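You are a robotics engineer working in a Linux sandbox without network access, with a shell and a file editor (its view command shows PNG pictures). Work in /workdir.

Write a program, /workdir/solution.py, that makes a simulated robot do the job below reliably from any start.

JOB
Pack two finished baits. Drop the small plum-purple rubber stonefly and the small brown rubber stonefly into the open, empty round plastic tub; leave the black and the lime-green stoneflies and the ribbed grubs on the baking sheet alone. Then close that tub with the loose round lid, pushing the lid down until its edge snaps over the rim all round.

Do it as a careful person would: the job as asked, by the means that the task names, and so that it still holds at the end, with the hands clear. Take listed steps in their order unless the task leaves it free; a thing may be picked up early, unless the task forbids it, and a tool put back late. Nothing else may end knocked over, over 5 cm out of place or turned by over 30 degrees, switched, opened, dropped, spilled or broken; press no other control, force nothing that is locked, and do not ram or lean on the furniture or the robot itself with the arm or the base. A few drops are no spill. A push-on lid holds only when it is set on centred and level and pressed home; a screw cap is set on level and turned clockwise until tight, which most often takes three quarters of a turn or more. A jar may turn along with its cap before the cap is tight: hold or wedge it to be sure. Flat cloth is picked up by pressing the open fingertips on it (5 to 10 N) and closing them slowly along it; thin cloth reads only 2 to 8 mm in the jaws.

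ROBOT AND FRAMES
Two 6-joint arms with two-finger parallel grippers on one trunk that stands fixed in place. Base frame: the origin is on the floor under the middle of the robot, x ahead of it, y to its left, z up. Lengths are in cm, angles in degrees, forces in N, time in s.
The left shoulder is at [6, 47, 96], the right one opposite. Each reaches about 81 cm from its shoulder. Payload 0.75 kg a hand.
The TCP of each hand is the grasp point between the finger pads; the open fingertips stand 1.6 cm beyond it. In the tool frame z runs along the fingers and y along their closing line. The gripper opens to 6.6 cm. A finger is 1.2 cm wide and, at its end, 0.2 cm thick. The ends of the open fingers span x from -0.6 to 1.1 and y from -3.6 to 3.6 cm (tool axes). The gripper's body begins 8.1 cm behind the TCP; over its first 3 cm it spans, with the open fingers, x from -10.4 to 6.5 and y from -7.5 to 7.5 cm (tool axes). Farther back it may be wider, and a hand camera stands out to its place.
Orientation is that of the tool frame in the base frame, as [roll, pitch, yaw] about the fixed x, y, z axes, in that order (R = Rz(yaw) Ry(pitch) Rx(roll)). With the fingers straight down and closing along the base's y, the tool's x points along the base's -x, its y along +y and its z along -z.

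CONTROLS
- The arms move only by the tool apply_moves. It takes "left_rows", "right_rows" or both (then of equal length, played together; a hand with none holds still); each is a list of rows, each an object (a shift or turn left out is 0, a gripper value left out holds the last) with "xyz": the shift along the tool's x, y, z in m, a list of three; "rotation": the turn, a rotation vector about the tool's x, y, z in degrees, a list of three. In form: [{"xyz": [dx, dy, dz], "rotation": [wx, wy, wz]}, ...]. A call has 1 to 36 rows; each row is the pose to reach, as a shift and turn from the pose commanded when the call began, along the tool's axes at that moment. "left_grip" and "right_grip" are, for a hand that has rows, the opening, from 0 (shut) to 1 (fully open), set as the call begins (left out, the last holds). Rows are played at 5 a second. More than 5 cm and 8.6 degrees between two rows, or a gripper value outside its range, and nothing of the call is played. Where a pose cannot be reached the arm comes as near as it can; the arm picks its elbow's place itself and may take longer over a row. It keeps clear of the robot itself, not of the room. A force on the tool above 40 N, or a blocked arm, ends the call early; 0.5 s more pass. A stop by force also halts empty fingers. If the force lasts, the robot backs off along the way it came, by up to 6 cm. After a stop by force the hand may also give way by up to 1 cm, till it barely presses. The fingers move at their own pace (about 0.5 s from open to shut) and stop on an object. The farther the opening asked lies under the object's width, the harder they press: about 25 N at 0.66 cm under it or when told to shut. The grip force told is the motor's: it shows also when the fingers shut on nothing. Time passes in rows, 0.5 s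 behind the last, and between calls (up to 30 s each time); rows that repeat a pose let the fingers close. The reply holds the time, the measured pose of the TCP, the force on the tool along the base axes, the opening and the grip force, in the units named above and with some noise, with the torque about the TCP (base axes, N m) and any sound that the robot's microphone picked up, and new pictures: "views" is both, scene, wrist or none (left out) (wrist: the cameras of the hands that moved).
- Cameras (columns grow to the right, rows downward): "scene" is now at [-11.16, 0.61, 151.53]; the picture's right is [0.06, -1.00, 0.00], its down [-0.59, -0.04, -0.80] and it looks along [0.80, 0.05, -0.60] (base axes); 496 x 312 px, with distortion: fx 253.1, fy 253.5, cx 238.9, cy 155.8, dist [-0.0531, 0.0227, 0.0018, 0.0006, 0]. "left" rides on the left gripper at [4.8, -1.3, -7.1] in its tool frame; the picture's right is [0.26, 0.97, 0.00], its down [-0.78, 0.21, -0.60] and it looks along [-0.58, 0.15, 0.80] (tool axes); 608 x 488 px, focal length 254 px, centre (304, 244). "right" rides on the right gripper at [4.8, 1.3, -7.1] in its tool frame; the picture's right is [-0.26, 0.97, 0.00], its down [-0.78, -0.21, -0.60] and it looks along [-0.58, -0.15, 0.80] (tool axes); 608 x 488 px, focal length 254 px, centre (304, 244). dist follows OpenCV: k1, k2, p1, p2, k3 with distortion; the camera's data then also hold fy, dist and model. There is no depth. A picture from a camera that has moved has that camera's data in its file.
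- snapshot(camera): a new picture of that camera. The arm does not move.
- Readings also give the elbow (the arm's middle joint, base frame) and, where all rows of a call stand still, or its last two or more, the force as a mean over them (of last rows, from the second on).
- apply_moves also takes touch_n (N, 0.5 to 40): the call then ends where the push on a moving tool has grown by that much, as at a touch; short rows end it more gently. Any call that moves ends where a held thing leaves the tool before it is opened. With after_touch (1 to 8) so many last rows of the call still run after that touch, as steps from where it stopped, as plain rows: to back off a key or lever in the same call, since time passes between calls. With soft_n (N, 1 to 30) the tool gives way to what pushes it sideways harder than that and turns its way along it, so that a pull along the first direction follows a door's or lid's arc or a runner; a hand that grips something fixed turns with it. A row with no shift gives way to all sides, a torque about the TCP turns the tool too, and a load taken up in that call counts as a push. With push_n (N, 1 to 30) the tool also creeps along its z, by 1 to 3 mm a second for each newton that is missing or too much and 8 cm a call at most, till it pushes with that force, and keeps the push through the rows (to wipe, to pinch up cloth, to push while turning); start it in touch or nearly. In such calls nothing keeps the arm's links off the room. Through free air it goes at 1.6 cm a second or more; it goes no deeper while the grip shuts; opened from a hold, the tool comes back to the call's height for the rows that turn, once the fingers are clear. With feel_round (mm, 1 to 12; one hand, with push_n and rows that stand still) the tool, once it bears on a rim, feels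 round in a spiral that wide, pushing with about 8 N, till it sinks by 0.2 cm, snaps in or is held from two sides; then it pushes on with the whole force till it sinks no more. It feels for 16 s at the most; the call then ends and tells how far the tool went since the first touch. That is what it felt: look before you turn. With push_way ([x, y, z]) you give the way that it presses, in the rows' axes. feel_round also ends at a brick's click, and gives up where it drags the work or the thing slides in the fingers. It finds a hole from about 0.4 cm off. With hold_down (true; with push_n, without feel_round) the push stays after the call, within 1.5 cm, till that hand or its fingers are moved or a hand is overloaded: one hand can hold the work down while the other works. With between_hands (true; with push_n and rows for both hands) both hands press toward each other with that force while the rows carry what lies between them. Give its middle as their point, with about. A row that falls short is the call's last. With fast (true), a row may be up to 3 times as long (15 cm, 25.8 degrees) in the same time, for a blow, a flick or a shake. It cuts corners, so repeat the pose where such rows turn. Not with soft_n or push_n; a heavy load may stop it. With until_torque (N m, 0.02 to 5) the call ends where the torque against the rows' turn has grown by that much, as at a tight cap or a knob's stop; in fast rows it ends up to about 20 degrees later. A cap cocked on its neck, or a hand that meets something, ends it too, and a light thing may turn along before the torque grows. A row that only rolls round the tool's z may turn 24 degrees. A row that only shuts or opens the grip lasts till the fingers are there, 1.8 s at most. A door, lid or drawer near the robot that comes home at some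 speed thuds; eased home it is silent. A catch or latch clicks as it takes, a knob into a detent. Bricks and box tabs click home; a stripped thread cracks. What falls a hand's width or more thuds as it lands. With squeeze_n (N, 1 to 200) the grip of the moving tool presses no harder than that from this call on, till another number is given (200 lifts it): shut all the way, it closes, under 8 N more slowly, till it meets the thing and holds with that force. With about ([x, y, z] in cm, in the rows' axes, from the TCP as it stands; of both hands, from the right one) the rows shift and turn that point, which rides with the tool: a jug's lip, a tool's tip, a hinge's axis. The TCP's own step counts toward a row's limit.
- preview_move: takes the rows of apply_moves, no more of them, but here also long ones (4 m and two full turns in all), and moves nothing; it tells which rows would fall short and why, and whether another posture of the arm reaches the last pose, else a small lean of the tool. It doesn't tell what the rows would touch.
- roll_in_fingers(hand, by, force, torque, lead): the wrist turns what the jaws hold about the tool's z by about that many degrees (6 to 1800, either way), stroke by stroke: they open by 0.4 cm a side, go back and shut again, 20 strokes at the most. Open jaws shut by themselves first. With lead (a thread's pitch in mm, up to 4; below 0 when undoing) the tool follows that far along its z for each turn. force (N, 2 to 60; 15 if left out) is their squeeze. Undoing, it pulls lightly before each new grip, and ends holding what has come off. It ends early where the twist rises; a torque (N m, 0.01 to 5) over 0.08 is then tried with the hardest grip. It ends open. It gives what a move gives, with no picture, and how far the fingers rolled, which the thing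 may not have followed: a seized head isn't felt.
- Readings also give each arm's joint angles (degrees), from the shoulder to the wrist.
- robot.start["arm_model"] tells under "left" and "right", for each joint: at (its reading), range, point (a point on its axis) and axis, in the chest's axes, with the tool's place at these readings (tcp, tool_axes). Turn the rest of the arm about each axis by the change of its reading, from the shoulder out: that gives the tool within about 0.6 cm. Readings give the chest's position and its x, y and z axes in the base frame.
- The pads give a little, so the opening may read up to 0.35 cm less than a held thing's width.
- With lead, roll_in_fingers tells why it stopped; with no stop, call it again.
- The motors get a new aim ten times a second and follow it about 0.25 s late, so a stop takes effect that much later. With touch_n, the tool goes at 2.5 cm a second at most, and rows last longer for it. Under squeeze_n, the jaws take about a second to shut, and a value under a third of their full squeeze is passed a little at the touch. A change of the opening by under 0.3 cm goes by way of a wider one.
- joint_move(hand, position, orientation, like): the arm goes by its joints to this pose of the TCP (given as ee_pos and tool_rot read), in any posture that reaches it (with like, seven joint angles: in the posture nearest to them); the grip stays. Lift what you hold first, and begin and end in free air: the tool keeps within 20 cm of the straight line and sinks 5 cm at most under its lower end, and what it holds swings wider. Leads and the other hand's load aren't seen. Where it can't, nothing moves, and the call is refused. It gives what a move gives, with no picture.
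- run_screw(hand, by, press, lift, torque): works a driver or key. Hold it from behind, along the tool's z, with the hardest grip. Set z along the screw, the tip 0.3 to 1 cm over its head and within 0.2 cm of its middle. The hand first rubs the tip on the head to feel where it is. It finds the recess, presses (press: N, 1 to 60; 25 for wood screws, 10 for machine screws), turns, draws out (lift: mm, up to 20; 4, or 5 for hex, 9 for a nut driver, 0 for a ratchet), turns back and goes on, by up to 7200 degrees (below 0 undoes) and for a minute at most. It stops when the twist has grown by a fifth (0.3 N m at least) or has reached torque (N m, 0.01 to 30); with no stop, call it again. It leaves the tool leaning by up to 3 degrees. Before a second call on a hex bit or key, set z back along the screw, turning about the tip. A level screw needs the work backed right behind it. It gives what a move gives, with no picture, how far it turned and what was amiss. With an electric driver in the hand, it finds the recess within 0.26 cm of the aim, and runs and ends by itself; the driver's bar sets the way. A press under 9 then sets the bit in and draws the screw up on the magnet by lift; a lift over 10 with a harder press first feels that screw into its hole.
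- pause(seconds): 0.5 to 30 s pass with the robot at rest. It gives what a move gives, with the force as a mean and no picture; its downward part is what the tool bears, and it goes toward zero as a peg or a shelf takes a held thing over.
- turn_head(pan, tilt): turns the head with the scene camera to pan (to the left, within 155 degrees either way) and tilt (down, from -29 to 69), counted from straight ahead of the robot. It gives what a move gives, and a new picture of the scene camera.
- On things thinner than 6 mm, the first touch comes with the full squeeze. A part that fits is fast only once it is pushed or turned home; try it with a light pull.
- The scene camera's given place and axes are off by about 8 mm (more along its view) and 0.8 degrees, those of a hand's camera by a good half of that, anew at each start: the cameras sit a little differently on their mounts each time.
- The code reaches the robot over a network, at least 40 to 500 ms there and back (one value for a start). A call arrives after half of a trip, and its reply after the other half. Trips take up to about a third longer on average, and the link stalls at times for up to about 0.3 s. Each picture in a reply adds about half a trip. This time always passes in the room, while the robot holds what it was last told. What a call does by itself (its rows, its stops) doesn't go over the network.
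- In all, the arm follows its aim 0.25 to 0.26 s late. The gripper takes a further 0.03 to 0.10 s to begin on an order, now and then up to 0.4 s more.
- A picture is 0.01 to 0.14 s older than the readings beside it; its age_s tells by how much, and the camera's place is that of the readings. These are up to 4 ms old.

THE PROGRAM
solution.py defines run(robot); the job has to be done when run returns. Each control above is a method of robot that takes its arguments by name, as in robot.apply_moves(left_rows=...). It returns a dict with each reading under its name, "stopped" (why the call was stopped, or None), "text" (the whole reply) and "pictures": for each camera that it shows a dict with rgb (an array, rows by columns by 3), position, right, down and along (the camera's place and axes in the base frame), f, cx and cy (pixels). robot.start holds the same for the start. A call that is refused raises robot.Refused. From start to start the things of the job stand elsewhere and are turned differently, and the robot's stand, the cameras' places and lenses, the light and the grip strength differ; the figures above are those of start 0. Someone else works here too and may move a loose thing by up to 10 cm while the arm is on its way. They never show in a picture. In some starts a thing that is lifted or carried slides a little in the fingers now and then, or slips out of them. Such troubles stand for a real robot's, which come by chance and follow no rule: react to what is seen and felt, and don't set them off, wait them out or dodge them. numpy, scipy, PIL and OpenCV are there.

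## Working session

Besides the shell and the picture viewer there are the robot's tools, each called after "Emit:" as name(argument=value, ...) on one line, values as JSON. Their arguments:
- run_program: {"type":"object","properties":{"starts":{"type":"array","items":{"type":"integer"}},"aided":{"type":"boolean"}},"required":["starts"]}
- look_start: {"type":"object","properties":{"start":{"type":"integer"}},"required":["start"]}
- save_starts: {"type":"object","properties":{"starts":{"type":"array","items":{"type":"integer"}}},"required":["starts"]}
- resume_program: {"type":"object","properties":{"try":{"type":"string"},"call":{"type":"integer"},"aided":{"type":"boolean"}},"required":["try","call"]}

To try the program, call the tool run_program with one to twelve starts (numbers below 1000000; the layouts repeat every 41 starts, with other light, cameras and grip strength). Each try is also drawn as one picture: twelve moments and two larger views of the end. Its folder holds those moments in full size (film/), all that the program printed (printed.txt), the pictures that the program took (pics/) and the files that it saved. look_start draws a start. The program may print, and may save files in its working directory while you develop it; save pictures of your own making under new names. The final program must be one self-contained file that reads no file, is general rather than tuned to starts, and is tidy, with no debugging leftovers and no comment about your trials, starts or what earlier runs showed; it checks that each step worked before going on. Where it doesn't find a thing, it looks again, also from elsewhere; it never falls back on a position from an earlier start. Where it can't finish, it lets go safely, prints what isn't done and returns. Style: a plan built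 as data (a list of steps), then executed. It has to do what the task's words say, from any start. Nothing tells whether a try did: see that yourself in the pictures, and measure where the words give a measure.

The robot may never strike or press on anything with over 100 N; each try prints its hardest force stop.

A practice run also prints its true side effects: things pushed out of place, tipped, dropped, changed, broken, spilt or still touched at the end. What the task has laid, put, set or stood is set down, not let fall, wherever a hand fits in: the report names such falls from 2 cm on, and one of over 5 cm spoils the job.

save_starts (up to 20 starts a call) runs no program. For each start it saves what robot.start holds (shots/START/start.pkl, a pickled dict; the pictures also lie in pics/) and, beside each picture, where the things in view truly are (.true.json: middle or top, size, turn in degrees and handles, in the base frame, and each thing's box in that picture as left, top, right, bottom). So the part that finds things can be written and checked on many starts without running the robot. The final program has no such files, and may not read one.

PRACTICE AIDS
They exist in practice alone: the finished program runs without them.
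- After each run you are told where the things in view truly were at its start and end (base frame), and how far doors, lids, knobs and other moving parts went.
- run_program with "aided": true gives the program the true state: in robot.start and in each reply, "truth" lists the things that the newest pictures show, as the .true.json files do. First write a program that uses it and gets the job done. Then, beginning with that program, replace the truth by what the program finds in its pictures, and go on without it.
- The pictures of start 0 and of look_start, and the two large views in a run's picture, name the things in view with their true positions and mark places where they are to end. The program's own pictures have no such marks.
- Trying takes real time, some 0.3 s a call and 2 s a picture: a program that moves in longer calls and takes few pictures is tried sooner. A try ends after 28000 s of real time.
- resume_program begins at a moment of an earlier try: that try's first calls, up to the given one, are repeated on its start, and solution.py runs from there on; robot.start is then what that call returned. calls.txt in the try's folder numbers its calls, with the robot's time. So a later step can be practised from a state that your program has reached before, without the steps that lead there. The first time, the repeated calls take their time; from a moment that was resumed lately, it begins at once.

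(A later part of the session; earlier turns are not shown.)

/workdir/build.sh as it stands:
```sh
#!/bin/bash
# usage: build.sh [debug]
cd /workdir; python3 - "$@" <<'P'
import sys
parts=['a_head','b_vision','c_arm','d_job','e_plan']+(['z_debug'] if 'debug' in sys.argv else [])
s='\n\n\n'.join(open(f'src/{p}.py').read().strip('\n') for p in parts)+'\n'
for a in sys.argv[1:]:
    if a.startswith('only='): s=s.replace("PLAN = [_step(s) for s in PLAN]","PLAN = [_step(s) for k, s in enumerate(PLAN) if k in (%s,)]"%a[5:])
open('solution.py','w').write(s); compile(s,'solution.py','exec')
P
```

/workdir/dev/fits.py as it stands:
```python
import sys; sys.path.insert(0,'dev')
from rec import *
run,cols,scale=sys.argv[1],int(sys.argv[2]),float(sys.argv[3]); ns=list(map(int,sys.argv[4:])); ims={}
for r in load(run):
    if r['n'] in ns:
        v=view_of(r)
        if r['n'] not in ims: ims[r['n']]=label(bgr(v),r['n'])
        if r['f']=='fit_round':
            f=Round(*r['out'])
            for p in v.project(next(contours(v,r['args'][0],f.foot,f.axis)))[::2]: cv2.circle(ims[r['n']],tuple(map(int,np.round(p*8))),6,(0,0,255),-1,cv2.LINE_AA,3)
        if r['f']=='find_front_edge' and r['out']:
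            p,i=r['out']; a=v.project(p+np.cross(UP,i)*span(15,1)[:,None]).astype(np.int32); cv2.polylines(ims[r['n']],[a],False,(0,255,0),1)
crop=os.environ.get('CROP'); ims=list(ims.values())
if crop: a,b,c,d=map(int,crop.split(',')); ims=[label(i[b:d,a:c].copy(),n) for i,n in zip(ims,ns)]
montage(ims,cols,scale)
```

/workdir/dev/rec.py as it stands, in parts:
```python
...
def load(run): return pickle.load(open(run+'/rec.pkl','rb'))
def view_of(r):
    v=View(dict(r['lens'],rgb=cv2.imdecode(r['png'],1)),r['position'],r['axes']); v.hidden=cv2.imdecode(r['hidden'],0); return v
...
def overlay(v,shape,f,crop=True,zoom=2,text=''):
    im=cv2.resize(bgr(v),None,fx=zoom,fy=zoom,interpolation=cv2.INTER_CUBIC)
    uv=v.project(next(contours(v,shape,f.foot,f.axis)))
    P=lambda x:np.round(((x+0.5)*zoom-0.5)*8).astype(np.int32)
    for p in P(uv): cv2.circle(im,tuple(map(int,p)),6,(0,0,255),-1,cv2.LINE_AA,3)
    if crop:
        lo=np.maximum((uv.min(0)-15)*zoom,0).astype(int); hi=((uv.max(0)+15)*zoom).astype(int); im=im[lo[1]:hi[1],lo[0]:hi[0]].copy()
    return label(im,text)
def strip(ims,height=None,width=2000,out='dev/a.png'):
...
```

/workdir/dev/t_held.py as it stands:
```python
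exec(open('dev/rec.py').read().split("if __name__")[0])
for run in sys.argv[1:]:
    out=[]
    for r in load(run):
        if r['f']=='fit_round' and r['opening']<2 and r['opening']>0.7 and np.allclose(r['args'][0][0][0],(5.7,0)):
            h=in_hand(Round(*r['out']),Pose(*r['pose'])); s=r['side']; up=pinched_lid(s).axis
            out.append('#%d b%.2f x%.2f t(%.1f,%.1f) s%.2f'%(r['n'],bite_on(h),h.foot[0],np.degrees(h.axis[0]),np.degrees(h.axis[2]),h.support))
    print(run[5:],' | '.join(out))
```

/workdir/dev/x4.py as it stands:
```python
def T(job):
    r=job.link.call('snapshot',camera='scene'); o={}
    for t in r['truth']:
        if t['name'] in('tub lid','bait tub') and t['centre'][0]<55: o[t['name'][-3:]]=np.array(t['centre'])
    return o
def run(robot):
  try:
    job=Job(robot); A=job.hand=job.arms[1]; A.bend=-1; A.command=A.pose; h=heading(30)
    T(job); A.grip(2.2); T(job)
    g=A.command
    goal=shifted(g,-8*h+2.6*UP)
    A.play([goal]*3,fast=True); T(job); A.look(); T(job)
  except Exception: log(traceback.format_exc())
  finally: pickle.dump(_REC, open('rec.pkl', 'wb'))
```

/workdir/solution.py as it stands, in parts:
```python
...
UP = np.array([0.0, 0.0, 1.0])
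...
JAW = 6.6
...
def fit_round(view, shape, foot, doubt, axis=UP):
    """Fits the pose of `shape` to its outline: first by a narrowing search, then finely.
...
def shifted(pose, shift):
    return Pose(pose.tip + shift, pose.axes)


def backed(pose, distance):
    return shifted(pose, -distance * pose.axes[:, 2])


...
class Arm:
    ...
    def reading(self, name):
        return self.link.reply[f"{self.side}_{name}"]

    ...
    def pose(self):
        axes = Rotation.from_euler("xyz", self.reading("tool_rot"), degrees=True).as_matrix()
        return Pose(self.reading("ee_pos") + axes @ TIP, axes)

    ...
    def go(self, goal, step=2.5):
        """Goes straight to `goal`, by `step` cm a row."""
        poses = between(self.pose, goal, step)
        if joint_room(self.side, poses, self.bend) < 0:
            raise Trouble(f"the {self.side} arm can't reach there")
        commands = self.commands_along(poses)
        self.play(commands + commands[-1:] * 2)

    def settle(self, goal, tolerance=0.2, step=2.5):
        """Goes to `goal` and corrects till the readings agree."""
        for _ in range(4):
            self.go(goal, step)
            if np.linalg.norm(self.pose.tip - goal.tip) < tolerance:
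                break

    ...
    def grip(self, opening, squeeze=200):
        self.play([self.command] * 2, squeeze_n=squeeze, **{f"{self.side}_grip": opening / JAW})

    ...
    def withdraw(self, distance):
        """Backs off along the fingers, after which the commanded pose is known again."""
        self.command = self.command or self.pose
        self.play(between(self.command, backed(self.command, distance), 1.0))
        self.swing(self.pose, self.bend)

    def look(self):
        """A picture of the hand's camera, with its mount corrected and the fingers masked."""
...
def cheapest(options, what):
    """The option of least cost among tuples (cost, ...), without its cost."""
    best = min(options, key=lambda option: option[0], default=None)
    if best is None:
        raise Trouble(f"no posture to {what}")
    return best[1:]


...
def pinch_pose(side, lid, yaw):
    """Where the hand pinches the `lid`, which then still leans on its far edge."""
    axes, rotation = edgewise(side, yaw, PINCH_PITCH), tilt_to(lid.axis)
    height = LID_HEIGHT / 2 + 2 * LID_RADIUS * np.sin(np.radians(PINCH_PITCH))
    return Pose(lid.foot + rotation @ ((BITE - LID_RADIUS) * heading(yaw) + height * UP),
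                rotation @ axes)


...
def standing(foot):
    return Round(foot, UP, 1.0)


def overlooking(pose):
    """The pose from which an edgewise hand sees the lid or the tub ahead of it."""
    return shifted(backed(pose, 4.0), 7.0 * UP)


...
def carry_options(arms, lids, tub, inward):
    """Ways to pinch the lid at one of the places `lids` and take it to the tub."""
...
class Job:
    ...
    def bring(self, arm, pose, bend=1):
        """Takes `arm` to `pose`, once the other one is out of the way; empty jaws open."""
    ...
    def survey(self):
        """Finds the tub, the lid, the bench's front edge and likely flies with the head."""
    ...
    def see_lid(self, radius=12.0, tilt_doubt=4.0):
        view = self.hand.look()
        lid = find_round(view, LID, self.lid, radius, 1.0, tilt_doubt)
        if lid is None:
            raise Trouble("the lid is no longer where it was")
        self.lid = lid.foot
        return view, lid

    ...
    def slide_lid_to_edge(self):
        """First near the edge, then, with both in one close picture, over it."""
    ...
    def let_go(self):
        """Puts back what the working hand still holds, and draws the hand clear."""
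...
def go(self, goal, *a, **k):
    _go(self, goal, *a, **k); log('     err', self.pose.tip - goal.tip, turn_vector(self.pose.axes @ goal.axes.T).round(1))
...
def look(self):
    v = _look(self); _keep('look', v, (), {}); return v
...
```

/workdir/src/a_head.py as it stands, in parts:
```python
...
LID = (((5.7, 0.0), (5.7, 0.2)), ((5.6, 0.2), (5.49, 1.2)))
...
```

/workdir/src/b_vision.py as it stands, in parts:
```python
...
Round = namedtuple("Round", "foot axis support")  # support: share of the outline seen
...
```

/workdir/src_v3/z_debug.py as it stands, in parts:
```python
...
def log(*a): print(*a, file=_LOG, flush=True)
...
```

Emit:
run_program(starts=[0,7,8,10], aided=true)

```text
start 0: the program ran to its end; ended at 526 s after 268 calls; force stops 0; side effects: none; picture: runs/030_start0/film.png
truly, at the start (base frame, cm): plum stonefly middle [54.7, 14.6, 94.3], turned 140.0 degrees; bait tub middle [46.1, 1.4, 97.0], turned 109.0 degrees; brown stonefly middle [36.6, 15.2, 94.3], turned 14.0 degrees
truly, at the end (base frame, cm): plum stonefly middle [48.9, 2.2, 95.2], turned 132.0 degrees; bait tub middle [46.4, 2.7, 97.0], turned 103.0 degrees; brown stonefly middle [47.3, 2.7, 94.7], turned -49.0 degrees
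truly, parts that move: hook drawer slides from 0 (shut) to 300 (open) mm: 0 at the start, 0 to 0 on the way, 0 at the end; tool drawer slides from 0 (shut) to 300 (open) mm: 0 at the start, 0 to 0 on the way, 0 at the end
slide the lid over the edge: the lid does not follow the fingers
hook the lid on the tub: the lid does not lie well in the fingers
hook the lid on the tub: the lid does not lie well in the fingers
hook the lid on the tub: the lid does not lie well in the fingers
hook the lid on the tub: the lid does not lie well in the fingers
hook the lid on the tub: the lid does not lie well in the fingers
not done: hook the lid on the tub, let the lid down, press the lid home

start 7: the program ran to its end; ended at 386 s after 186 calls; force stops 0; side effects: tub/cap on the floor; picture: runs/030_start7/film.png
truly, at the start (base frame, cm): plum stonefly middle [44.5, 4.1, 94.3], turned -81.0 degrees; bait tub middle [45.3, -7.5, 97.0], turned -44.0 degrees; brown stonefly middle [49.1, 8.0, 94.3], turned 47.0 degrees; tub lid middle [52.0, -25.0, 94.6], turned -90.0 degrees; hook drawer middle [53.6, -9.6, 83.5], slid to 0.0 (shut 0.0, open 30.0)
truly, at the end (base frame, cm): plum stonefly middle [44.9, -7.5, 94.7], turned -53.0 degrees; bait tub middle [45.3, -7.5, 97.0], turned -44.0 degrees; brown stonefly middle [47.2, -9.3, 94.7], turned 83.0 degrees
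truly, parts that move: hook drawer slides from 0 (shut) to 300 (open) mm: 0 at the start, 0 to 0 on the way, 0 at the end; tool drawer slides from 0 (shut) to 300 (open) mm: 0 at the start, 0 to 0 on the way, 0 at the end
pinch the lid: the right arm was stopped: stopped in row 7 (right hand): the held thing left the tool; the commanded pose is now the measured one
hook the lid on the tub: the lid does not lie well in the fingers
let go: the right arm was stopped: stopped in row 11 (right hand): the held thing left the tool; the commanded pose is now the measured one
find the things: the tub, the lid or the bench's edge is not to be seen
find the things: the tub, the lid or the bench's edge is not to be seen
find the things: the tub, the lid or the bench's edge is not to be seen
find the things: the tub, the lid or the bench's edge is not to be seen
find the things: the tub, the lid or the bench's edge is not to be seen
not done: find the things, look into the tub, pick up the plum stonefly, drop the plum stonefly, pick up the brown stonefly, drop the brown stonefly, slide the lid over the edge, pinch the lid, hook the lid on the tub, let the lid down, press the lid home

start 8: the program ran to its end; ended at 715 s after 385 calls; force stops 0; side effects: none; picture: runs/030_start8/film.png
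truly, at the start (base frame, cm): plum stonefly middle [52.8, 20.7, 94.3], turned 42.0 degrees; bait tub middle [50.9, 1.5, 97.0], turned -153.0 degrees; brown stonefly middle [39.9, 12.0, 94.3], turned -160.0 degrees; tool drawer middle [53.6, -42.4, 83.5], slid to 0.0 (shut 0.0, open 30.0); tub lid middle [52.0, -15.0, 94.6], turned -90.0 degrees
truly, at the end (base frame, cm): bait tub middle [48.0, 4.2, 97.0], turned -149.0 degrees; tool drawer middle [53.6, -42.4, 83.5], slid to 0.0 (shut 0.0, open 30.0)
truly, parts that move: tool drawer slides from 0 (shut) to 300 (open) mm: 0 at the start, 0 to 0 on the way, 0 at the end; hook drawer slides from 0 (shut) to 300 (open) mm: 0 at the start, 0 to 0 on the way, 0 at the end
hook the lid on the tub: the left arm was stopped: stopped in row 4 (left hand): the held thing left the tool; the commanded pose is now the measured one
hook the lid on the tub: the lid does not lie well in the fingers
press the lid home: the lid did not snap
press the lid home: the lid did not snap
press the lid home: the lid did not snap
press the lid home: the lid did not snap
press the lid home: the lid did not snap
not done: press the lid home

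start 10: the program ran to its end; ended at 317 s after 156 calls; force stops 0; side effects: none; picture: runs/030_start10/film.png
truly, at the start (base frame, cm): plum stonefly middle [41.2, 4.1, 94.3], turned -145.0 degrees; bait tub middle [47.8, -10.4, 97.0], turned -69.0 degrees; brown stonefly middle [37.2, 9.7, 94.3], turned -73.0 degrees; tub lid middle [47.0, -30.0, 94.6], turned -90.0 degrees; hook drawer middle [48.6, -14.6, 83.5], slid to 0.0 (shut 0.0, open 30.0); jug cap middle [66.9, -8.0, 101.2], turned -90.0 degrees
truly, at the end (base frame, cm): bait tub middle [47.3, -10.1, 97.0], turned -70.0 degrees; tool drawer middle [48.6, -57.4, 83.5], slid to 0.0 (shut 0.0, open 30.0); tub lid middle [47.3, -10.1, 99.6], turned -91.0 degrees
truly, parts that move: hook drawer slides from 0 (shut) to 300 (open) mm: 0 at the start, 0 to 0 on the way, 0 at the end; tool drawer slides from 0 (shut) to 300 (open) mm: 0 at the start, 0 to 0 on the way, 0 at the end
done
```

```bash
cd /workdir; cat > dev/l2.sh <<'P'
#!/bin/bash
# lid-phase log: l2.sh RUN from to  (call numbers)
awk -v a=$2 -v b=$3 '/^#/{n=substr($1,2)+0} n>=a&&n<=b' $1/log.txt | grep -v '^     err\|find_round ok\|mount_offset\| jm \|find_flies' | sed -e 's/  */ /g; s/\[ /[/g; s/\. / /g; s/ q \[[^]]*\]//; s/ [0-9.]*s$//; s/, /,/g; s/pl\[[^]]*\] y[-0-9]*//; s/br\[[^]]*\] y[-0-9]*//; s/snapshot [a-z]* */S /; s/fit_round/fit/; s/ t[0-9]* \([lr]\) r/ \1/; s/_grip.: \(....\)[0-9]*/ \1/; s/; the commanded.*//' | tr -d "{}'" | cut -c1-${W:-130}
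P
chmod +x dev/l2.sh; grep -n '^==\|^!!' runs/030_start7/log.txt | head -0; awk '/^#/{n=$1} /^==|^!!/{print n,$0}' runs/030_start7/log.txt | cut -c1-60 | grep -v 'stonefly\|find the\|look into' ; python3 dev/t_held.py runs/030_start{7,8,0}
```

```text
#62 == slide the lid over the edge
#98 == pinch the lid
#111 !! TROUBLE the right arm was stopped: stopped in row 7 
#121 == slide the lid over the edge
#134 == pinch the lid
#149 == hook the lid on the tub
#151 !! TROUBLE the lid does not lie well in the fingers
#159 !! TROUBLE the tub, the lid or the bench's edge is not 
#165 !! TROUBLE the tub, the lid or the bench's edge is not 
#171 !! TROUBLE the tub, the lid or the bench's edge is not 
#177 !! TROUBLE the tub, the lid or the bench's edge is not 
#183 !! TROUBLE the tub, the lid or the bench's edge is not 
030_start7 #110 b0.51 x0.01 t(0.3,-1.5) s0.83 | #148 b0.38 x0.05 t(0.4,-0.5) s0.82 | #151 b0.30 x0.01 t(2.9,-6.1) s0.39 | #151 b0.55 x-0.03 t(3.2,-5.8) s0.42
030_start8 #103 b0.57 x-0.28 t(0.4,1.3) s0.79 | #154 b0.71 x0.07 t(0.3,-0.3) s0.68 | #157 b0.87 x0.19 t(-1.7,1.8) s0.45 | #157 b0.02 x0.03 t(-10.9,3.2) s0.39 | #187 b0.72 x0.06 t(0.0,-0.0) s0.65 | #190 b0.66 x-0.02 t(-0.3,-4.6) s0.56 | #192 b0.69 x0.07 t(-0.7,-4.3) s0.61 | #194 b0.61 x-0.06 t(-0.3,-6.4) s0.66 | #196 b0.65 x-0.10 t(-0.6,-8.6) s0.66 | #198 b0.58 x-0.06 t(-1.0,-10.3) s0.66
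030_start0 #145 b0.35 x0.01 t(-0.2,-2.0) s0.56 | #148 b0.80 x-0.07 t(-0.7,-4.2) s0.45 | #148 b1.04 x-0.07 t(-1.2,-4.0) s0.43 | #173 b0.71 x0.06 t(0.2,-2.2) s0.60 | #176 b0.73 x0.07 t(-1.0,-4.5) s0.46 | #176 b0.98 x-0.04 t(-1.3,-4.4) s0.46 | #201 b0.39 x0.11 t(-0.2,-2.0) s0.58 | #204 b0.65 x0.14 t(-1.0,-4.3) s0.42 | #204 b1.32 x0.06 t(-2.0,-3.8) s0.41 | #229 b0.22 x-0.05 t(0.2,-1.5) s0.62 | #232 b0.07 x0.24 t(0.0,-3.8) s0.40 | #232 b1.06 x-0.09 t(-1.3,-3.6) s0.42 | #257 b0.29 x-0.10 t(0.1,-2.3) s0.58 | #260 b0.18 x0.17 t(0.5,-4.1) s0.49 | #260 b1.12 x-0.15 t(-1.0,-4.2) s0.45
```

```bash
cd /workdir && dev/l2.sh runs/030_start7 104 116; echo ...; dev/l2.sh runs/030_start7 145 155; echo; dev/l2.sh runs/030_start8 100 111; CROP=150,0,560,400 python3 dev/fits.py runs/030_start7 3 0.8 110 148 151; cp dev/a.png dev/b.png; CROP=150,0,560,400 python3 dev/fits.py runs/030_start0 3 0.8 145 148 176;  python3 -c "
import cv2,numpy as np; cv2.imwrite('dev/a.png',np.vstack([cv2.imread('dev/b.png'),cv2.imread('dev/a.png')]))"
```

```text
#104 S tub[45.3,-7.5,97.0] t0  lid[37.7,-22.0,94.6] t0
 fit [37.5 -22.86 94.3 ] axis [-1.6 3.1] sup 0.99
#105 r7 tip [32.45 -22.8 95.82] op 6.59
#106 S tub[45.3,-7.5,97.0] t0  lid[37.7,-22.0,94.6] t0
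 fit [37.41 -22.79 94.25] axis [-1.4 3.1] sup 0.98
#107 r4 tip [32.32 -22.94 95.58] op 6.59
#108 S tub[45.3,-7.5,97.0] t0  lid[37.7,-22.0,94.6] t0
 fit [37.42 -22.77 94.27] axis [-1.4 3.1] sup 0.98
#109 r2 right 0.0 tip [32.31 -22.88 95.61] op 1.1
#110 S tub[45.3,-7.5,97.0] t0  lid[37.8,-22.0,95.0] t4
 fit [37.47 -22.74 94.66] axis [2.1 3.7] sup 0.83
#111 r7 tip [34.31 -22.94 103.65] op 0.0 stopped in row 7 (right hand): the held thing left the tool
!! TROUBLE the right arm was stopped: stopped in row 7 (right hand): the held thing left the tool
#112 r5 tip [30.43 -22.83 103.53] op 0.0
#114 r4 tip [30.42 -22.69 110.99] op 0.0
== find the things
#115 r1 tip [30.41 -22.68 111.04] op 0.0
...
#145 r4 tip [32.22 -23.28 95.76] op 6.57
#146 S tub[45.3,-7.5,97.0] t0  lid[37.7,-22.4,94.6] t0
 fit [37.4 -23.19 94.26] axis [-1.5 3.1] sup 0.98
#147 r2 right 0.0 tip [32.17 -23.33 95.8 ] op 1.07
#148 S tub[45.3,-7.5,97.0] t0  lid[37.8,-22.4,95.1] t5
 fit [37.44 -23.18 94.73] axis [2.9 3.8] sup 0.82
#149 r7 tip [34.26 -23.21 103.94] op 1.07
== hook the lid on the tub
#150 r11 tip [37.18 -7.23 110.73] op 1.06
#151 S tub[45.3,-7.5,97.0] t0  lid[42.7,-6.3,109.3] t18
 fit [42.4 -7.06 109.06] axis [7.7 3.1] sup 0.39
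 fit [42.15 -7.1 109.16] axis [8 3.4] sup 0.42
!! TROUBLE the lid does not lie well in the fingers
#153 r11 tip [34.12 -23.4 103.69] op 0.0 stopped in row 11 (right hand): the held thing left the tool
== find the things
#154 r4 tip [34.17 -23.33 111.34] op 0.0 heard: thud

#100 l7 tip [32.81 -11.3 95.5 ] op 6.61
#101 S tub[50.9,1.5,97.0] t0  lid[37.4,-12.3,94.6] t0
 fit [37.36 -13.43 93.8 ] axis [1.4 1.6] sup 0.97
#102 l2 left 0.0 tip [32.84 -11.41 95.57] op 1.06
#103 S tub[50.9,1.5,97.0] t0  lid[37.5,-12.4,95.2] t6
 fit [37.41 -13.51 94.36] axis [6.5 -1.5] sup 0.79
#104 l7 tip [34.86 -11.15 104.3 ] op 0.62
== hook the lid on the tub
#105 l11 tip [35.6 -9.25 105.4 ] op 0.0 stopped in row 4 (left hand): the held thing left the tool
!! TROUBLE the left arm was stopped: stopped in row 4 (left hand): the held thing left the tool
#106 l4 tip [32.19 -8.24 104.18] op 0.0
#108 l4 tip [32.31 -8.68 108.67] op 0.0
== find the things
#109 l1 tip [32.31 -8.7 108.76] op 0.0
#111 l4 tip [29.93 47.14 115.92] op 0.0
```

View /workdir/dev/a.png

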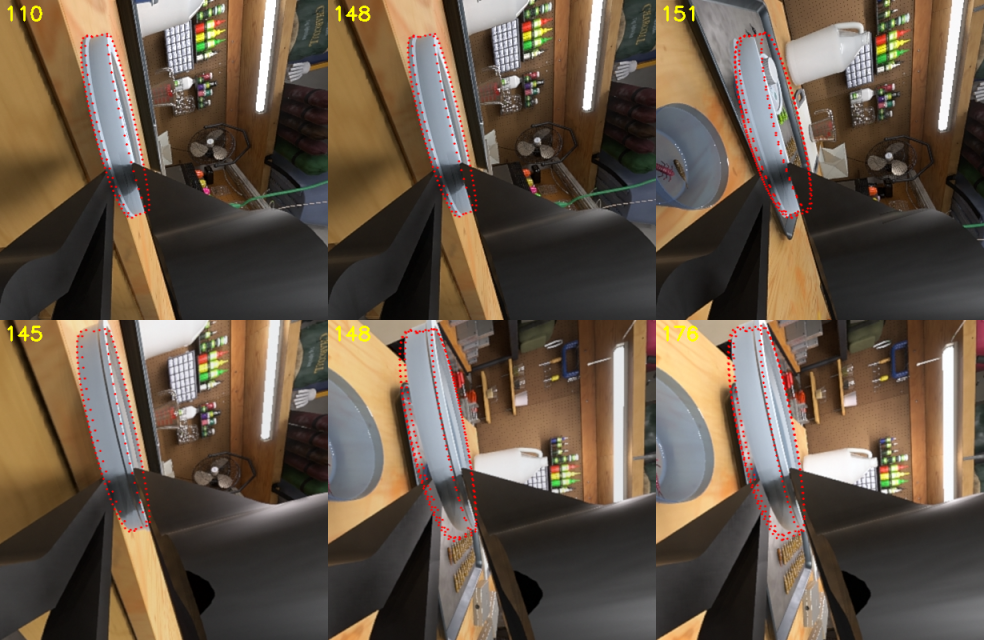

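```bash
cd /workdir && for f in dev/x[1-8].py dev/t[123].py; do echo "--- $f $(wc -l < $f)"; grep -v '^\s*$' $f | head -3 | cut -c1-160; done; for r in runs/00[2-9]_start1 runs/01[0-8]_start1; do echo "$r: $(ls $r | tr '\n' ' ' | cut -c1-80) $(wc -l < $r/calls.txt)"; done
```

```text
--- dev/x1.py 28
def T(job):
    r=job.link.call('snapshot',camera='scene'); o={}
    for t in r['truth']:
--- dev/x2.py 18
def T(job):
    r=job.link.call('snapshot',camera='scene'); o={}
    for t in r['truth']:
--- dev/x3.py 23
def T(job):
    r=job.link.call('snapshot',camera='scene'); o={}
    for t in r['truth']:
--- dev/x4.py 14
def T(job):
    r=job.link.call('snapshot',camera='scene'); o={}
    for t in r['truth']:
--- dev/x5.py 38
def rel(lid,tub,yaw):
    R=tilt_to(tub.axis)@about_z(yaw); a=lid.axis@R; f=(lid.foot-tub.foot)@R
    sk=f+SKIRT_RADIUS*unit(np.eye(3)[0]-a[0]*a)
--- dev/x6.py 17
def run(robot):
  D=[]
  try:
--- dev/x7.py 21
def run(robot):
  D=[]; rng=np.random.default_rng(int(abs(robot.start['right_force'][0])*100+abs(robot.start['left_force'][0])*1000))
  try:
--- dev/x8.py 12
def run(robot):
  try:
    job=Job(robot); A=job.hand=job.arms[1]; A.bend=-1; A.command=A.pose; job.arms[0].parked=True
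--- dev/t1.py 11
import sys; sys.path.insert(0,'dev')
from rec import *
ims=[]
--- dev/t2.py 16
import sys,glob; sys.path.insert(0,'dev')
from rec import *
out=[]
--- dev/t3.py 11
import sys; sys.path.insert(0,'dev')
from rec import *
ims=[]
runs/002_start1: pics  
runs/004_start1: calls.txt film film.png out.pkl pics printed.txt solution.py  11
runs/005_start1: calls.txt film film.png out.pkl pics printed.txt solution.py  25
runs/006_start1: calls.txt film film.png out.pkl pics printed.txt solution.py  35
runs/007_start1: calls.txt film film.png log.txt pics printed.txt solution.py  11
runs/008_start1: calls.txt film film.png log.txt pics printed.txt solution.py  27
runs/009_start1: calls.txt film film.png log.txt out.pkl pics printed.txt solution.py  95
runs/010_start1: calls.txt film film.png log.txt pics printed.txt rec.pkl solution.py  7
runs/011_start1: calls.txt film film.png log.txt pics printed.txt rec.pkl solution.py  58
runs/012_start1: calls.txt film film.png log.txt pics printed.txt rec.pkl solution.py tr.pkl  78
runs/013_start1: calls.txt film film.png log.txt pics printed.txt rec.pkl solution.py  70
runs/014_start1: calls.txt film film.png log.txt pics printed.txt rec.pkl solution.py  103
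runs/015_start1: calls.txt film film.png log.txt pics printed.txt rec.pkl solution.py  111
runs/016_start1: calls.txt film film.png log.txt pics printed.txt rec.pkl solution.py  63
runs/017_start1: calls.txt film film.png log.txt pics printed.txt rec.pkl solution.py  60
runs/018_start1: calls.txt d.pkl film film.png log.txt printed.txt solution.py  153bash: runs/002_start1/calls.txt: No such file or directory
```

```bash
cd /workdir && python3 - <<'P'
exec(open('dev/rec.py').read().split("if __name__")[0])
ims=[]
for run,ns in(('runs/030_start7',(106,)),('runs/030_start10',None),('runs/029_start1',None)):
    R=[r for r in load(run) if r['f']=='fit_round' and np.allclose(r['args'][0][0][0],(5.7,0)) and r['step'].startswith('slide')]
    r=R[-1]; v=view_of(r); ims.append(overlay(v,LID,Round(r['out'][0]+[0,0,0],r['out'][1],1),zoom=3))
strip(ims,360)
P
```

```text
(no output)
```

View /workdir/dev/a.png

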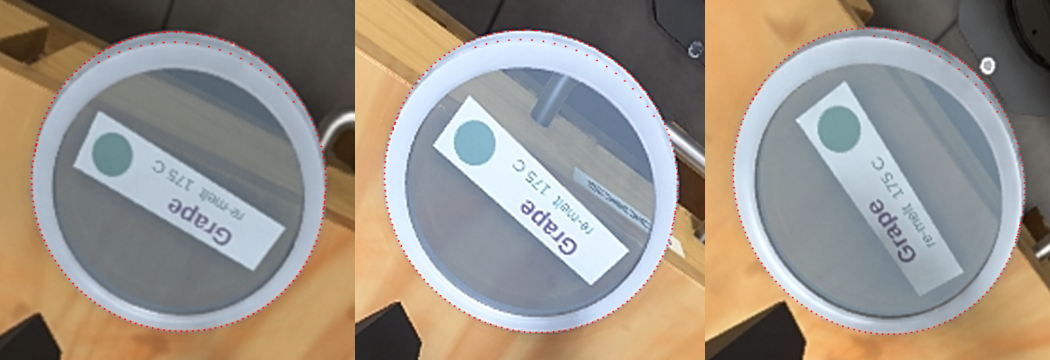

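```bash
cd /workdir && for r in 008 009; do echo "--- $r"; awk '/^def run/{p=1} p' runs/${r}_start1/solution.py | head -22 | cut -c1-170; done; echo; cut -c1-150 runs/008_start1/log.txt | head -12; echo; sed -n 1,40p dev/x4.py | cut -c1-200 | tail -9
```

```text
--- 008
def run(robot):
    lid=np.array([42.0,-5.0,95.2]); tub=np.array([32.2,14.1,99.9])
    A=Arm(robot,'right'); B=Arm(robot,'left')
    B.move([30,45,118],down(0))
    R=down(40,20); tip=1.6*R[:,2]
    jmove(A,lid+[2,0,8]-tip,R); state(A,'jm')
    A.move(lid+[2,0,2.5]-tip,R,grip=0.4,hold=2,views='wrist'); state(A,'above')
    touch(A,[0,0,-4],4); state(A,'touch')
    A.move(A.p+[-15.3,-5,0],step=1.0,hold=2,views='both',push_n=4); state(A,'drag')
    A.p=A.meas()[0]
    A.move(A.p+[0,0,8],views='both'); state(A,'up')
    c=np.array([x['centre'] for x in A.r['truth'] if x['name']=='tub lid' and x['centre'][0]<50][0])
    R=sidepose(20,10); h=np.array([np.cos(np.radians(20)),np.sin(np.radians(20)),0])
    jmove(A,c-h*9+[0,0,12],R); state(A,'jm')
    A.move(c-h*10+[0,0,1],R,grip=1,hold=2,views='both'); state(A,'pre')
    A.move(c-h*5.7+[0,0,1],R,step=1,hold=2,views='both'); state(A,'in')
    A.move(A.p,hold=8,grip=0,views='both'); state(A,'shut')
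    A.move(A.p+[0,0,10],hold=2,views='both'); state(A,'lift')
    def lidc(): return np.array([x['centre'] for x in A.r['truth'] if x['name']=='tub lid' and x['centre'][0]<50][0])
    m,Rm=A.meas(); rel=Rm.T@(lidc()-m); log('rel',rel)
    yaw=66; R=sidepose(yaw,15); h=np.array([np.cos(np.radians(yaw)),np.sin(np.radians(yaw)),0])
    goal=tub+h*1.2+[0,0,1.4]
--- 009
def run(robot):
    A=Arm(robot,'right'); B=Arm(robot,'left'); out=[]
    B.move([20,50,120],down(0))
    def go(q,hold=0,tag=''):
        p,R=fk('right',q); r=A.move(p,R,hold=hold); r=dict(r); r.pop('truth',None); out.append((tag,q.copy(),r))
    for p,R in [([38,0,108],sidepose(56,15)),([36,-20,108],down(42,10))]:
        jmove(A,np.array(p,float),R); q=ik('right',A.p,A.R)
        if abs(q[3])>100 and q[4]<30: pass
        go(q,0,'start')
        for j in [1,2,0]:
            for d in [-1]*5+[0,0]+[1]*6+[0]+[-1]:
                q[j]+=d*0.7; go(q,hold=10 if d==0 else 0,tag=f'j{j} {d}')
    pickle.dump(out,open('out.pkl','wb'))

jm 4.1 cmd [ 43.58  -5.35 104.7 ] meas [ 43.48  -5.71 103.89] dR [-1.2  1.1  0. ] F [-15.5, -18.2, -7.9] op 6.61 0.1 J [48.9 29.  54.3 -3.  78.6  8.9]
above 5.6 cmd [43.58 -5.35 99.2 ] meas [43.67 -5.41 98.27] dR [-1.1  0.8 -0.1] F [7.9, 7.2, 7.2] op 2.61 0.2 J [48.9 29.3 64.7 -3.4 67.6  9.7] [('tub'
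touch 8.0 cmd [43.58 -5.35 97.31] meas [43.66 -5.38 97.31] dR [-0.9  0.6 -0.1] F [-4.4, -4.7, -2.8] op 2.61 0.1 J [49.  29.3 66.6 -3.5 65.5  9.9]  ["s
drag 12.5 cmd [ 28.28 -10.35  97.31] meas [29.28 -9.94 97.21] dR [ 0.2 -0.2 -0.6] F [11.2, 14.9, 11.9] op 2.59 0.0 J [ 61.3   5.4 102.7  -9.3  53.3  2
up 14.0 cmd [ 29.28  -9.94 105.21] meas [ 28.81 -10.16 102.98] dR [-2.3  1.4 -0.4] F [0.6, -0.1, -9.7] op 2.6 0.1 J [61.5  4.  92.6 -7.7 67.7 23.7] [(
jm 17.3 cmd [ 19.14 -12.78 106.6 ] meas [ 19.14 -12.4  105.53] dR [-1.   0.5 -0.2] F [-0.9, 15.0, -3.5] op 2.6 0.0 J [ 100.8   -4.   128.8  -86.    76
pre 19.1 cmd [ 18.2  -13.12  95.6 ] meas [ 18.25 -13.07  95.49] dR [ 0.1  0.4 -0.4] F [0.1, 4.6, 4.9] op 6.61 0.0 J [ 102.9   11.2  135.8  -90.    77.
in 21.4 cmd [ 22.24 -11.65  95.6 ] meas [ 22.22 -12.04  95.25] dR [-0.4  0.3 -0.2] F [-1.3, -12.1, 4.1] op 6.61 0.1 J [  94.6   12.2  135.   -97.2   7
shut 24.5 cmd [ 22.24 -11.65  95.6 ] meas [ 22.29 -11.9   95.27] dR [-0.3 -0.  -0.3] F [0.1, -8.2, 5.0] op 1.07 32.9 J [  94.5   12.5  134.7  -97.3   
lift 26.6 cmd [ 22.24 -11.65 105.6 ] meas [ 22.26 -11.78 104.13] dR [-2.3  0.  -0.2] F [-0.8, 1.1, -9.1] op 1.03 33.0 J [  94.5   -1.8  129.4  -90.4  
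rel [0.05918379 0.80421521 5.96612397]
over 29.6 cmd [ 30.31   9.72 106.07] meas [ 30.06   9.51 105.08] dR [-1.2  0.5  0.1] F [-8.2, -15.1, -2.4] op 1.03 33.7 J [  67.3   17.7   96.1 -171.8

def run(robot):
  try:
    job=Job(robot); A=job.hand=job.arms[1]; A.bend=-1; A.command=A.pose; h=heading(30)
    T(job); A.grip(2.2); T(job)
    g=A.command
    goal=shifted(g,-8*h+2.6*UP)
    A.play([goal]*3,fast=True); T(job); A.look(); T(job)
  except Exception: log(traceback.format_exc())
  finally: pickle.dump(_REC, open('rec.pkl', 'wb'))
```

```bash
cd /workdir && cat > dev/x10.py <<'P'
_OUT=open('out.txt','w')
def say(*a): print(*a,file=_OUT,flush=True)
def LT(job):
    for t in job.link.reply.get('truth') or []:
        if t['name']=='tub lid' and not(t['centre'][2]==99.9 and not t.get('tilt')): return t
    return dict(centre=[0,0,0],tilt=-1)
def run(robot):
  global BITE
  try:
    job=Job(robot); job.survey(); job.slide_lid_to_edge()
    for bite,sq in [(0.62,200),(0.62,9),(1.6,200),(0.62,200),(0.62,9),(1.6,200),(0.62,200),(0.62,9)]:
        BITE=bite; out=[]
        try:
            arm, bend, _, yaw = cheapest(carry_options(job.arms, [(0, job.lid)], job.tub, job.edge.inward), "pinch")
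            job.bring(arm, overlooking(pinch_pose(arm.side, standing(job.lid), yaw)), bend)
            _, lid = job.see_lid()
            arm.settle(backed(pinch_pose(arm.side, lid, yaw), 3.0), 0.4)
            for _ in range(6):
                lid = fit_round(arm.look(), LID, lid.foot, (0.4, 0.4, 3.0), lid.axis)
                pinch = pinch_pose(arm.side, lid, yaw); error = (pinch.tip - arm.pose.tip) @ pinch.axes
                if abs(error[2]) < 0.08 and np.hypot(*error[:2]) < 0.4: break
                arm.go(pinch, 1.0)
            arm.grip(0.0,sq); p=arm.pose; i=job.edge.inward
            def note():
                arm.look(); t=LT(job); out.append('%.2f/t%d/%.2f'%(arm.opening,t.get('tilt',0),np.linalg.norm(np.array(t['centre'])-arm.pose.tip)))
            out.append('F%.0f'%arm.reading('grasp_force')); note()
            low=shifted(p,1.0*UP+5*i); arm.go(shifted(p,UP)); arm.go(low); note()
            for k in range(3):
                arm.go(shifted(low,8*UP)); arm.go(shifted(low,8*UP+4*i)); arm.go(shifted(low,2*UP)); note()
            arm.go(low); arm.go(shifted(p,UP)); arm.settle(p,0.3,1.0); arm.grip(3.0); arm.grip(JAW); arm.withdraw(4.0)
            say(bite,sq,*out)
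        except Trouble as e:
            say(bite,sq,*out,'LOST',str(e)[-90:-40],arm.pose.tip); job.let_go(); job.survey(); job.slide_lid_to_edge()
  except Exception: say(traceback.format_exc()[-300:])
  finally: pickle.dump(_REC, open('rec.pkl', 'wb'))
P
./build.sh debug; cat dev/x10.py >> solution.py
```

```text
(no output)
```

Emit:
run_program(starts=[7,8], aided=true)

```text
start 7: the program ran to its end; ended at 527 s after 310 calls; force stops 0; side effects: none; picture: runs/031_start7/film.png
truly, at the start (base frame, cm): plum stonefly middle [44.5, 4.1, 94.3], turned -81.0 degrees; bait tub middle [45.3, -7.5, 97.0], turned -44.0 degrees; brown stonefly middle [49.1, 8.0, 94.3], turned 47.0 degrees; tub lid middle [52.0, -25.0, 94.6], turned -90.0 degrees; hook drawer middle [53.6, -9.6, 83.5], slid to 0.0 (shut 0.0, open 30.0)
truly, at the end (base frame, cm): plum stonefly middle [44.5, 4.1, 94.3], turned -81.0 degrees; bait tub middle [45.3, -7.5, 97.0], turned -44.0 degrees; tub lid middle [38.3, -22.5, 94.6], turned -81.0 degrees; hook drawer middle [53.6, -9.6, 83.5], slid to 0.0 (shut 0.0, open 30.0); amber grub middle [75.3, -23.8, 94.9]; jug cap middle [71.9, -3.0, 101.2], turned -90.0 degrees; tub lid middle [72.9, -5.3, 99.9], turned -90.0 degrees; tool drawer middle [53.6, -52.4, 83.5], slid to 0.0 (shut 0.0, open 30.0); plastisol puck middle [72.9, -5.3, 96.7], turned -90.0 degrees; bait tub middle [72.9, -5.3, 97.4], turned -90.0 degrees; olive grub middle [76.6, -32.1, 94.9], turned -88.0 degrees
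truly, parts that move: hook drawer slides from 0 (shut) to 300 (open) mm: 0 at the start, 0 to 0 on the way, 0 at the end; tool drawer slides from 0 (shut) to 300 (open) mm: 0 at the start, 0 to 0 on the way, 0 at the end

start 8: the program ran to its end; ended at 438 s after 290 calls; force stops 0; side effects: none; picture: runs/031_start8/film.png
truly, at the start (base frame, cm): plum stonefly middle [52.8, 20.7, 94.3], turned 42.0 degrees; bait tub middle [50.9, 1.5, 97.0], turned -153.0 degrees; brown stonefly middle [39.9, 12.0, 94.3], turned -160.0 degrees; tool drawer middle [53.6, -42.4, 83.5], slid to 0.0 (shut 0.0, open 30.0); tub lid middle [52.0, -15.0, 94.6], turned -90.0 degrees
truly, at the end (base frame, cm): plum stonefly middle [52.8, 20.7, 94.3], turned 42.0 degrees; bait tub middle [50.9, 1.5, 97.0], turned -153.0 degrees; brown stonefly middle [39.9, 12.0, 94.3], turned -160.0 degrees; tub lid middle [37.6, -12.6, 94.6], turned -96.0 degrees; hook drawer middle [53.6, 0.4, 83.5], slid to 0.0 (shut 0.0, open 30.0); tool drawer middle [53.6, -42.4, 83.5], slid to 0.0 (shut 0.0, open 30.0)
truly, parts that move: tool drawer slides from 0 (shut) to 300 (open) mm: 0 at the start, 0 to 0 on the way, 0 at the end; hook drawer slides from 0 (shut) to 300 (open) mm: 0 at the start, 0 to 0 on the way, 0 at the end
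```

```bash
cd /workdir; tail -n 20 runs/031_start*/out.txt
```

```text
==> runs/031_start7/out.txt <==
0.62 200 F32 1.08/t5/5.67 1.05/t10/5.72 1.05/t10/5.75 1.05/t10/5.73 1.04/t14/5.78
0.62 9 F10 1.17/t3/5.67 1.17/t3/5.67 LOST w 7 (right hand): the held thing left the tool; th [ 37.3  -22.82 104.36]
1.6 200 F32 0.99/t4/4.68 0.98/t7/4.66 0.96/t8/4.60 0.95/t9/4.61 0.95/t10/4.66
0.62 200 F32 1.08/t4/5.59 1.08/t4/5.54 1.08/t4/5.53 1.07/t4/5.54 1.07/t6/5.60
0.62 9 F11 1.14/t4/5.54 1.14/t9/5.51 1.14/t9/5.53 1.13/t16/5.60 1.13/t16/5.55
1.6 200 F33 1.03/t4/4.58 0.97/t6/4.65 0.96/t8/4.62 0.96/t9/4.63 0.95/t10/4.69
0.62 200 F32 1.07/t4/5.60 1.07/t4/5.59 1.06/t4/5.55 1.06/t4/5.62 1.06/t4/5.66
0.62 9 F10 1.12/t4/5.46 1.11/t6/5.54 LOST w 7 (right hand): the held thing left the tool; th [ 37.06 -23.   104.59]

==> runs/031_start8/out.txt <==
0.62 200 F22 1.11/t5/4.94 1.11/t5/4.93 1.10/t7/4.86 1.10/t7/4.83 1.10/t7/4.88
0.62 9 F8 1.16/t3/4.43 1.16/t3/4.52 1.16/t3/4.41 1.16/t3/4.42 1.13/t7/4.32
1.6 200 F22 0.99/t6/3.74 0.97/t7/3.73 0.93/t12/3.52 0.91/t13/3.44 0.91/t14/3.43
0.62 200 F22 1.13/t3/4.50 1.11/t6/4.43 1.11/t6/4.34 1.10/t10/4.19 1.06/t13/4.10
0.62 9 F9 1.15/t5/4.54 1.15/t5/4.60 1.15/t5/4.47 1.15/t5/4.46 1.15/t5/4.58
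1.6 200 F22 1.00/t3/3.78 0.79/t11/3.30 0.69/t21/2.85 0.69/t21/2.88 0.69/t20/2.85
0.62 200 F22 1.07/t6/4.43 1.07/t6/4.50 1.07/t6/4.45 1.07/t6/4.43 1.09/t11/4.31
0.62 9 F9 1.14/t6/4.43 1.14/t6/4.54 1.13/t9/4.38 1.13/t9/4.37 1.13/t9/4.35
```

```bash
cd /workdir && for r in 030_start7 030_start8 031_start7; do echo $r; grep -o '^#[0-9]* \|lid\[[^]]*\] t[0-9.None]*\|held thing left' runs/$r/log.txt | tr '\n' ' ' | sed 's/ #/\n#/g' | grep -A12 'held thing' | grep 'lid\|held' | awk '/held/{print; k=0; next} k++<1'; done; dev/l2.sh runs/030_start8 186 215
```

```text
030_start7
#111  held thing left held thing left
#118  lid[39.4, -22.2, 94.6] t0
#153  held thing left
030_start8
#105  held thing left held thing left
#112  lid[44.2, -15.3, 94.6] t180
031_start7
#93  held thing left
#100  lid[42.3, -21.6, 94.6] t0
#300  held thing left
#307  lid[38.3, -22.5, 94.6] t0
#186 l2 left 0.0 tip [32.99 -14.7 95.63] op 1.11
#187 S tub[50.9,1.5,97.0] t0  lid[37.2,-15.9,95.3] t175
 fit [37.26 -17.09 94.51] axis [6.4 -0.4] sup 0.65
#188 l7 tip [35.04 -14.56 103.63] op 1.11
== hook the lid on the tub
#189 l12 tip [43.08 4.91 110.26] op 1.1
#190 S tub[50.9,1.5,97.0] t0  lid[47.2,4.5,109.4] t170
 fit [47.7 3.37 108.82] axis [9 -3.] sup 0.56
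 fit [50.54 -0.3 94.36] axis [0.9 2.2] sup 0.81
#191 l7 tip [46.52 1.4 104.13] op 1.1
#192 S tub[50.9,1.5,97.0] t0  lid[50.7,1.0,103.4] t170
 fit [51.07 -0.25 102.69] axis [10.3 -0.1] sup 0.61
 fit [50.73 -0.04 94.05] axis [1.2 2.4] sup 0.41
#193 l7 tip [46.88 1.5 101.66] op 1.05
#194 S tub[51.0,1.5,97.1] t2  lid[51.1,1.1,101.1] t172
 fit [51.59 -0.07 100.36] axis [8.4 0.5] sup 0.66
 fit [50.71 0.13 94.04] axis [3.1 2.3] sup 0.39
#195 l6 tip [46.57 2.06 101.57] op 1.05
#196 S tub[50.7,1.8,97.0] t0  lid[50.8,1.7,101.2] t173
 fit [51.27 0.58 100.35] axis [8.1 1.1] sup 0.66
 fit [50.54 0.45 93.86] axis [1.9 2.2] sup 0.39
#197 l8 tip [45.49 2.45 101.06] op 1.04
#198 S tub[49.8,2.0,97.0] t0  lid[49.7,2.0,100.9] t175
 fit [50.31 0.9 100.1 ] axis [5.5 2.2] sup 0.66
 fit [49.68 0.65 93.83] axis [1.8 2.3] sup 0.38
== let the lid down
#199 l2 left 0.45 tip [45.42 2.54 101.48] op 2.93
#200 l2 left 1.0 tip [45.32 2.65 102.33] op 6.59
#201 l11 tip [45.28 2.58 100.07] op 6.59
#202 S tub[49.8,2.0,97.0] t0  lid[49.1,2.2,100.5] t180
 fit [49.75 1.08 99.59] axis [1.7 2.2] sup 0.74
#203 l8 tip [43.19 3.27 100.37] op 6.59
#204 l7 tip [40.04 4.38 109.62] op 6.59
#205 S tub[49.8,2.0,97.0] t0  lid[49.1,2.2,100.5] t180
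 fit [49.79 0.46 99.58] axis [1.2 2.5] sup 0.77
 fit [49.49 0.16 94.02] axis [2.2 1.5] sup 0.26
== press the lid home
#206 l1 tip [40.03 4.35 109.79] op 6.59
#208 l5 tip [46.02 4.41 109.14] op 6.59
#209 S tub[49.8,2.0,97.0] t0  lid[49.1,2.2,100.5] t180
 fit [49.43 2.7 99.31] axis [-0.4 -1.7] sup 0.66
#210 l2 left 0.06 tip [46.26 4.28 109.21] op 0.41
#211 l7 tip [49.68 2.57 102.11] op 0.41
#212 l16 push_n: 13 tip [50.14 2.13 100.12] op 0.41 [13.2,-14.2,21.6]
#213 l3 tip [49.83 2.44 100.17] op 0.41
#214 l2 tip [49.81 2.48 101.63] op 0.41
#215 l1 tip [49.86 2.45 102.11] op 0.41
```

```bash
cd /workdir && python3 - <<'P'
s=open('dev/x10.py').read()
s=s.replace("[(0.62,200),(0.62,9),(1.6,200),(0.62,200),(0.62,9),(1.6,200),(0.62,200),(0.62,9)]","[(1.5,200),(2.4,200),(0.62,200)]*5")
s=s.replace("            _, lid = job.see_lid()\n            arm.settle(backed(pinch_pose(arm.side, lid, yaw), 3.0), 0.4)","            _, lid = job.see_lid()\n            arm.settle(backed(pinch_pose(arm.side, lid, yaw), 3.0), 0.4)")
s=s.replace("if abs(error[2]) < 0.08 and np.hypot(*error[:2]) < 0.4: break\n                arm.go(pinch, 1.0)","if abs(error[2]) < 0.1 and np.hypot(*error[:2]) < 0.4: break\n                arm.go(pinch, 1.0)\n                if bite>1: break")
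i=s.index("            out.append('F%.0f'"); j=s.index("            arm.go(low); arm.go(shifted(p,UP))")
s=s[:i]+'''            O=lambda:out.append('%.2f'%arm.opening)
            O(); low=shifted(p,1.2*UP+7*i); arm.go(shifted(p,1.2*UP)); arm.go(low); O()
            arm.go(shifted(low,9*UP)); O(); arm.go(shifted(low,9*UP+8*np.cross(i,UP))); O(); arm.go(shifted(low,9*UP)); note()
'''+s[j:]
s=s.replace("job.let_go(); job.survey(); job.slide_lid_to_edge()","job.let_go(); job.survey(); say(LT(job)['centre'],LT(job).get('tilt')); job.slide_lid_to_edge()")
open('dev/x11.py','w').write(s)
P
./build.sh debug; cat dev/x11.py >> solution.py
```

```text
(no output)
```

Emit:
run_program(starts=[7,3], aided=true)

```text
start 7: the program ran to its end; ended at 533 s after 294 calls; force stops 0; side effects: tub/cap on the floor; picture: runs/032_start7/film.png
truly, at the start (base frame, cm): plum stonefly middle [44.5, 4.1, 94.3], turned -81.0 degrees; bait tub middle [45.3, -7.5, 97.0], turned -44.0 degrees; brown stonefly middle [49.1, 8.0, 94.3], turned 47.0 degrees; tub lid middle [52.0, -25.0, 94.6], turned -90.0 degrees; hook drawer middle [53.6, -9.6, 83.5], slid to 0.0 (shut 0.0, open 30.0)
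truly, at the end (base frame, cm): plum stonefly middle [44.5, 4.1, 94.3], turned -81.0 degrees; bait tub middle [45.3, -7.5, 97.0], turned -44.0 degrees; brown stonefly middle [49.1, 8.0, 94.3], turned 47.0 degrees; tool drawer middle [53.6, -52.4, 83.5], slid to 0.0 (shut 0.0, open 30.0)
truly, parts that move: hook drawer slides from 0 (shut) to 300 (open) mm: 0 at the start, 0 to 0 on the way, -0 at the end; tool drawer slides from 0 (shut) to 300 (open) mm: 0 at the start, 0 to 0 on the way, 0 at the end

start 3: the program ran to its end; ended at 761 s after 404 calls; force stops 0; side effects: none; picture: runs/032_start3/film.png
truly, at the start (base frame, cm): plum stonefly middle [48.1, 26.9, 94.3], turned -166.0 degrees; bait tub middle [39.8, 8.6, 97.0], turned 74.0 degrees; brown stonefly middle [28.1, 22.2, 94.3], turned 136.0 degrees; jug cap middle [61.9, 17.0, 101.2], turned -90.0 degrees; tool drawer middle [43.6, -32.4, 83.5], slid to 0.0 (shut 0.0, open 30.0); tub lid middle [42.0, -5.0, 94.6], turned -90.0 degrees; tub lid middle [62.9, 14.7, 99.9], turned -90.0 degrees; hook drawer middle [43.6, 10.4, 83.5], slid to 0.0 (shut 0.0, open 30.0); plastisol puck middle [62.9, 14.7, 96.7], turned -90.0 degrees; bait tub middle [62.9, 14.7, 97.4], turned -90.0 degrees; chartreuse bottle cap middle [56.0, -82.0, 108.0], turned -90.0 degrees
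truly, at the end (base frame, cm): plum stonefly middle [48.1, 26.9, 94.3], turned -166.0 degrees; bait tub middle [39.8, 8.6, 97.0], turned 74.0 degrees; brown stonefly middle [28.1, 22.2, 94.3], turned 136.0 degrees; tub lid middle [27.2, -3.9, 94.6], turned -77.0 degrees; hook drawer middle [43.6, 10.4, 83.5], slid to 0.0 (shut 0.0, open 30.0); tool drawer middle [43.6, -32.4, 83.5], slid to 0.0 (shut 0.0, open 30.0); tub lid middle [62.9, 14.7, 99.9], turned -90.0 degrees; jug cap middle [61.9, 17.0, 101.2], turned -90.0 degrees; plastisol puck middle [62.9, 14.7, 96.7], turned -90.0 degrees; bait tub middle [62.9, 14.7, 97.4], turned -90.0 degrees
truly, parts that move: tool drawer slides from 0 (shut) to 300 (open) mm: 0 at the start, 0 to 0 on the way, 0 at the end; hook drawer slides from 0 (shut) to 300 (open) mm: 0 at the start, 0 to 0 on the way, 0 at the end
```

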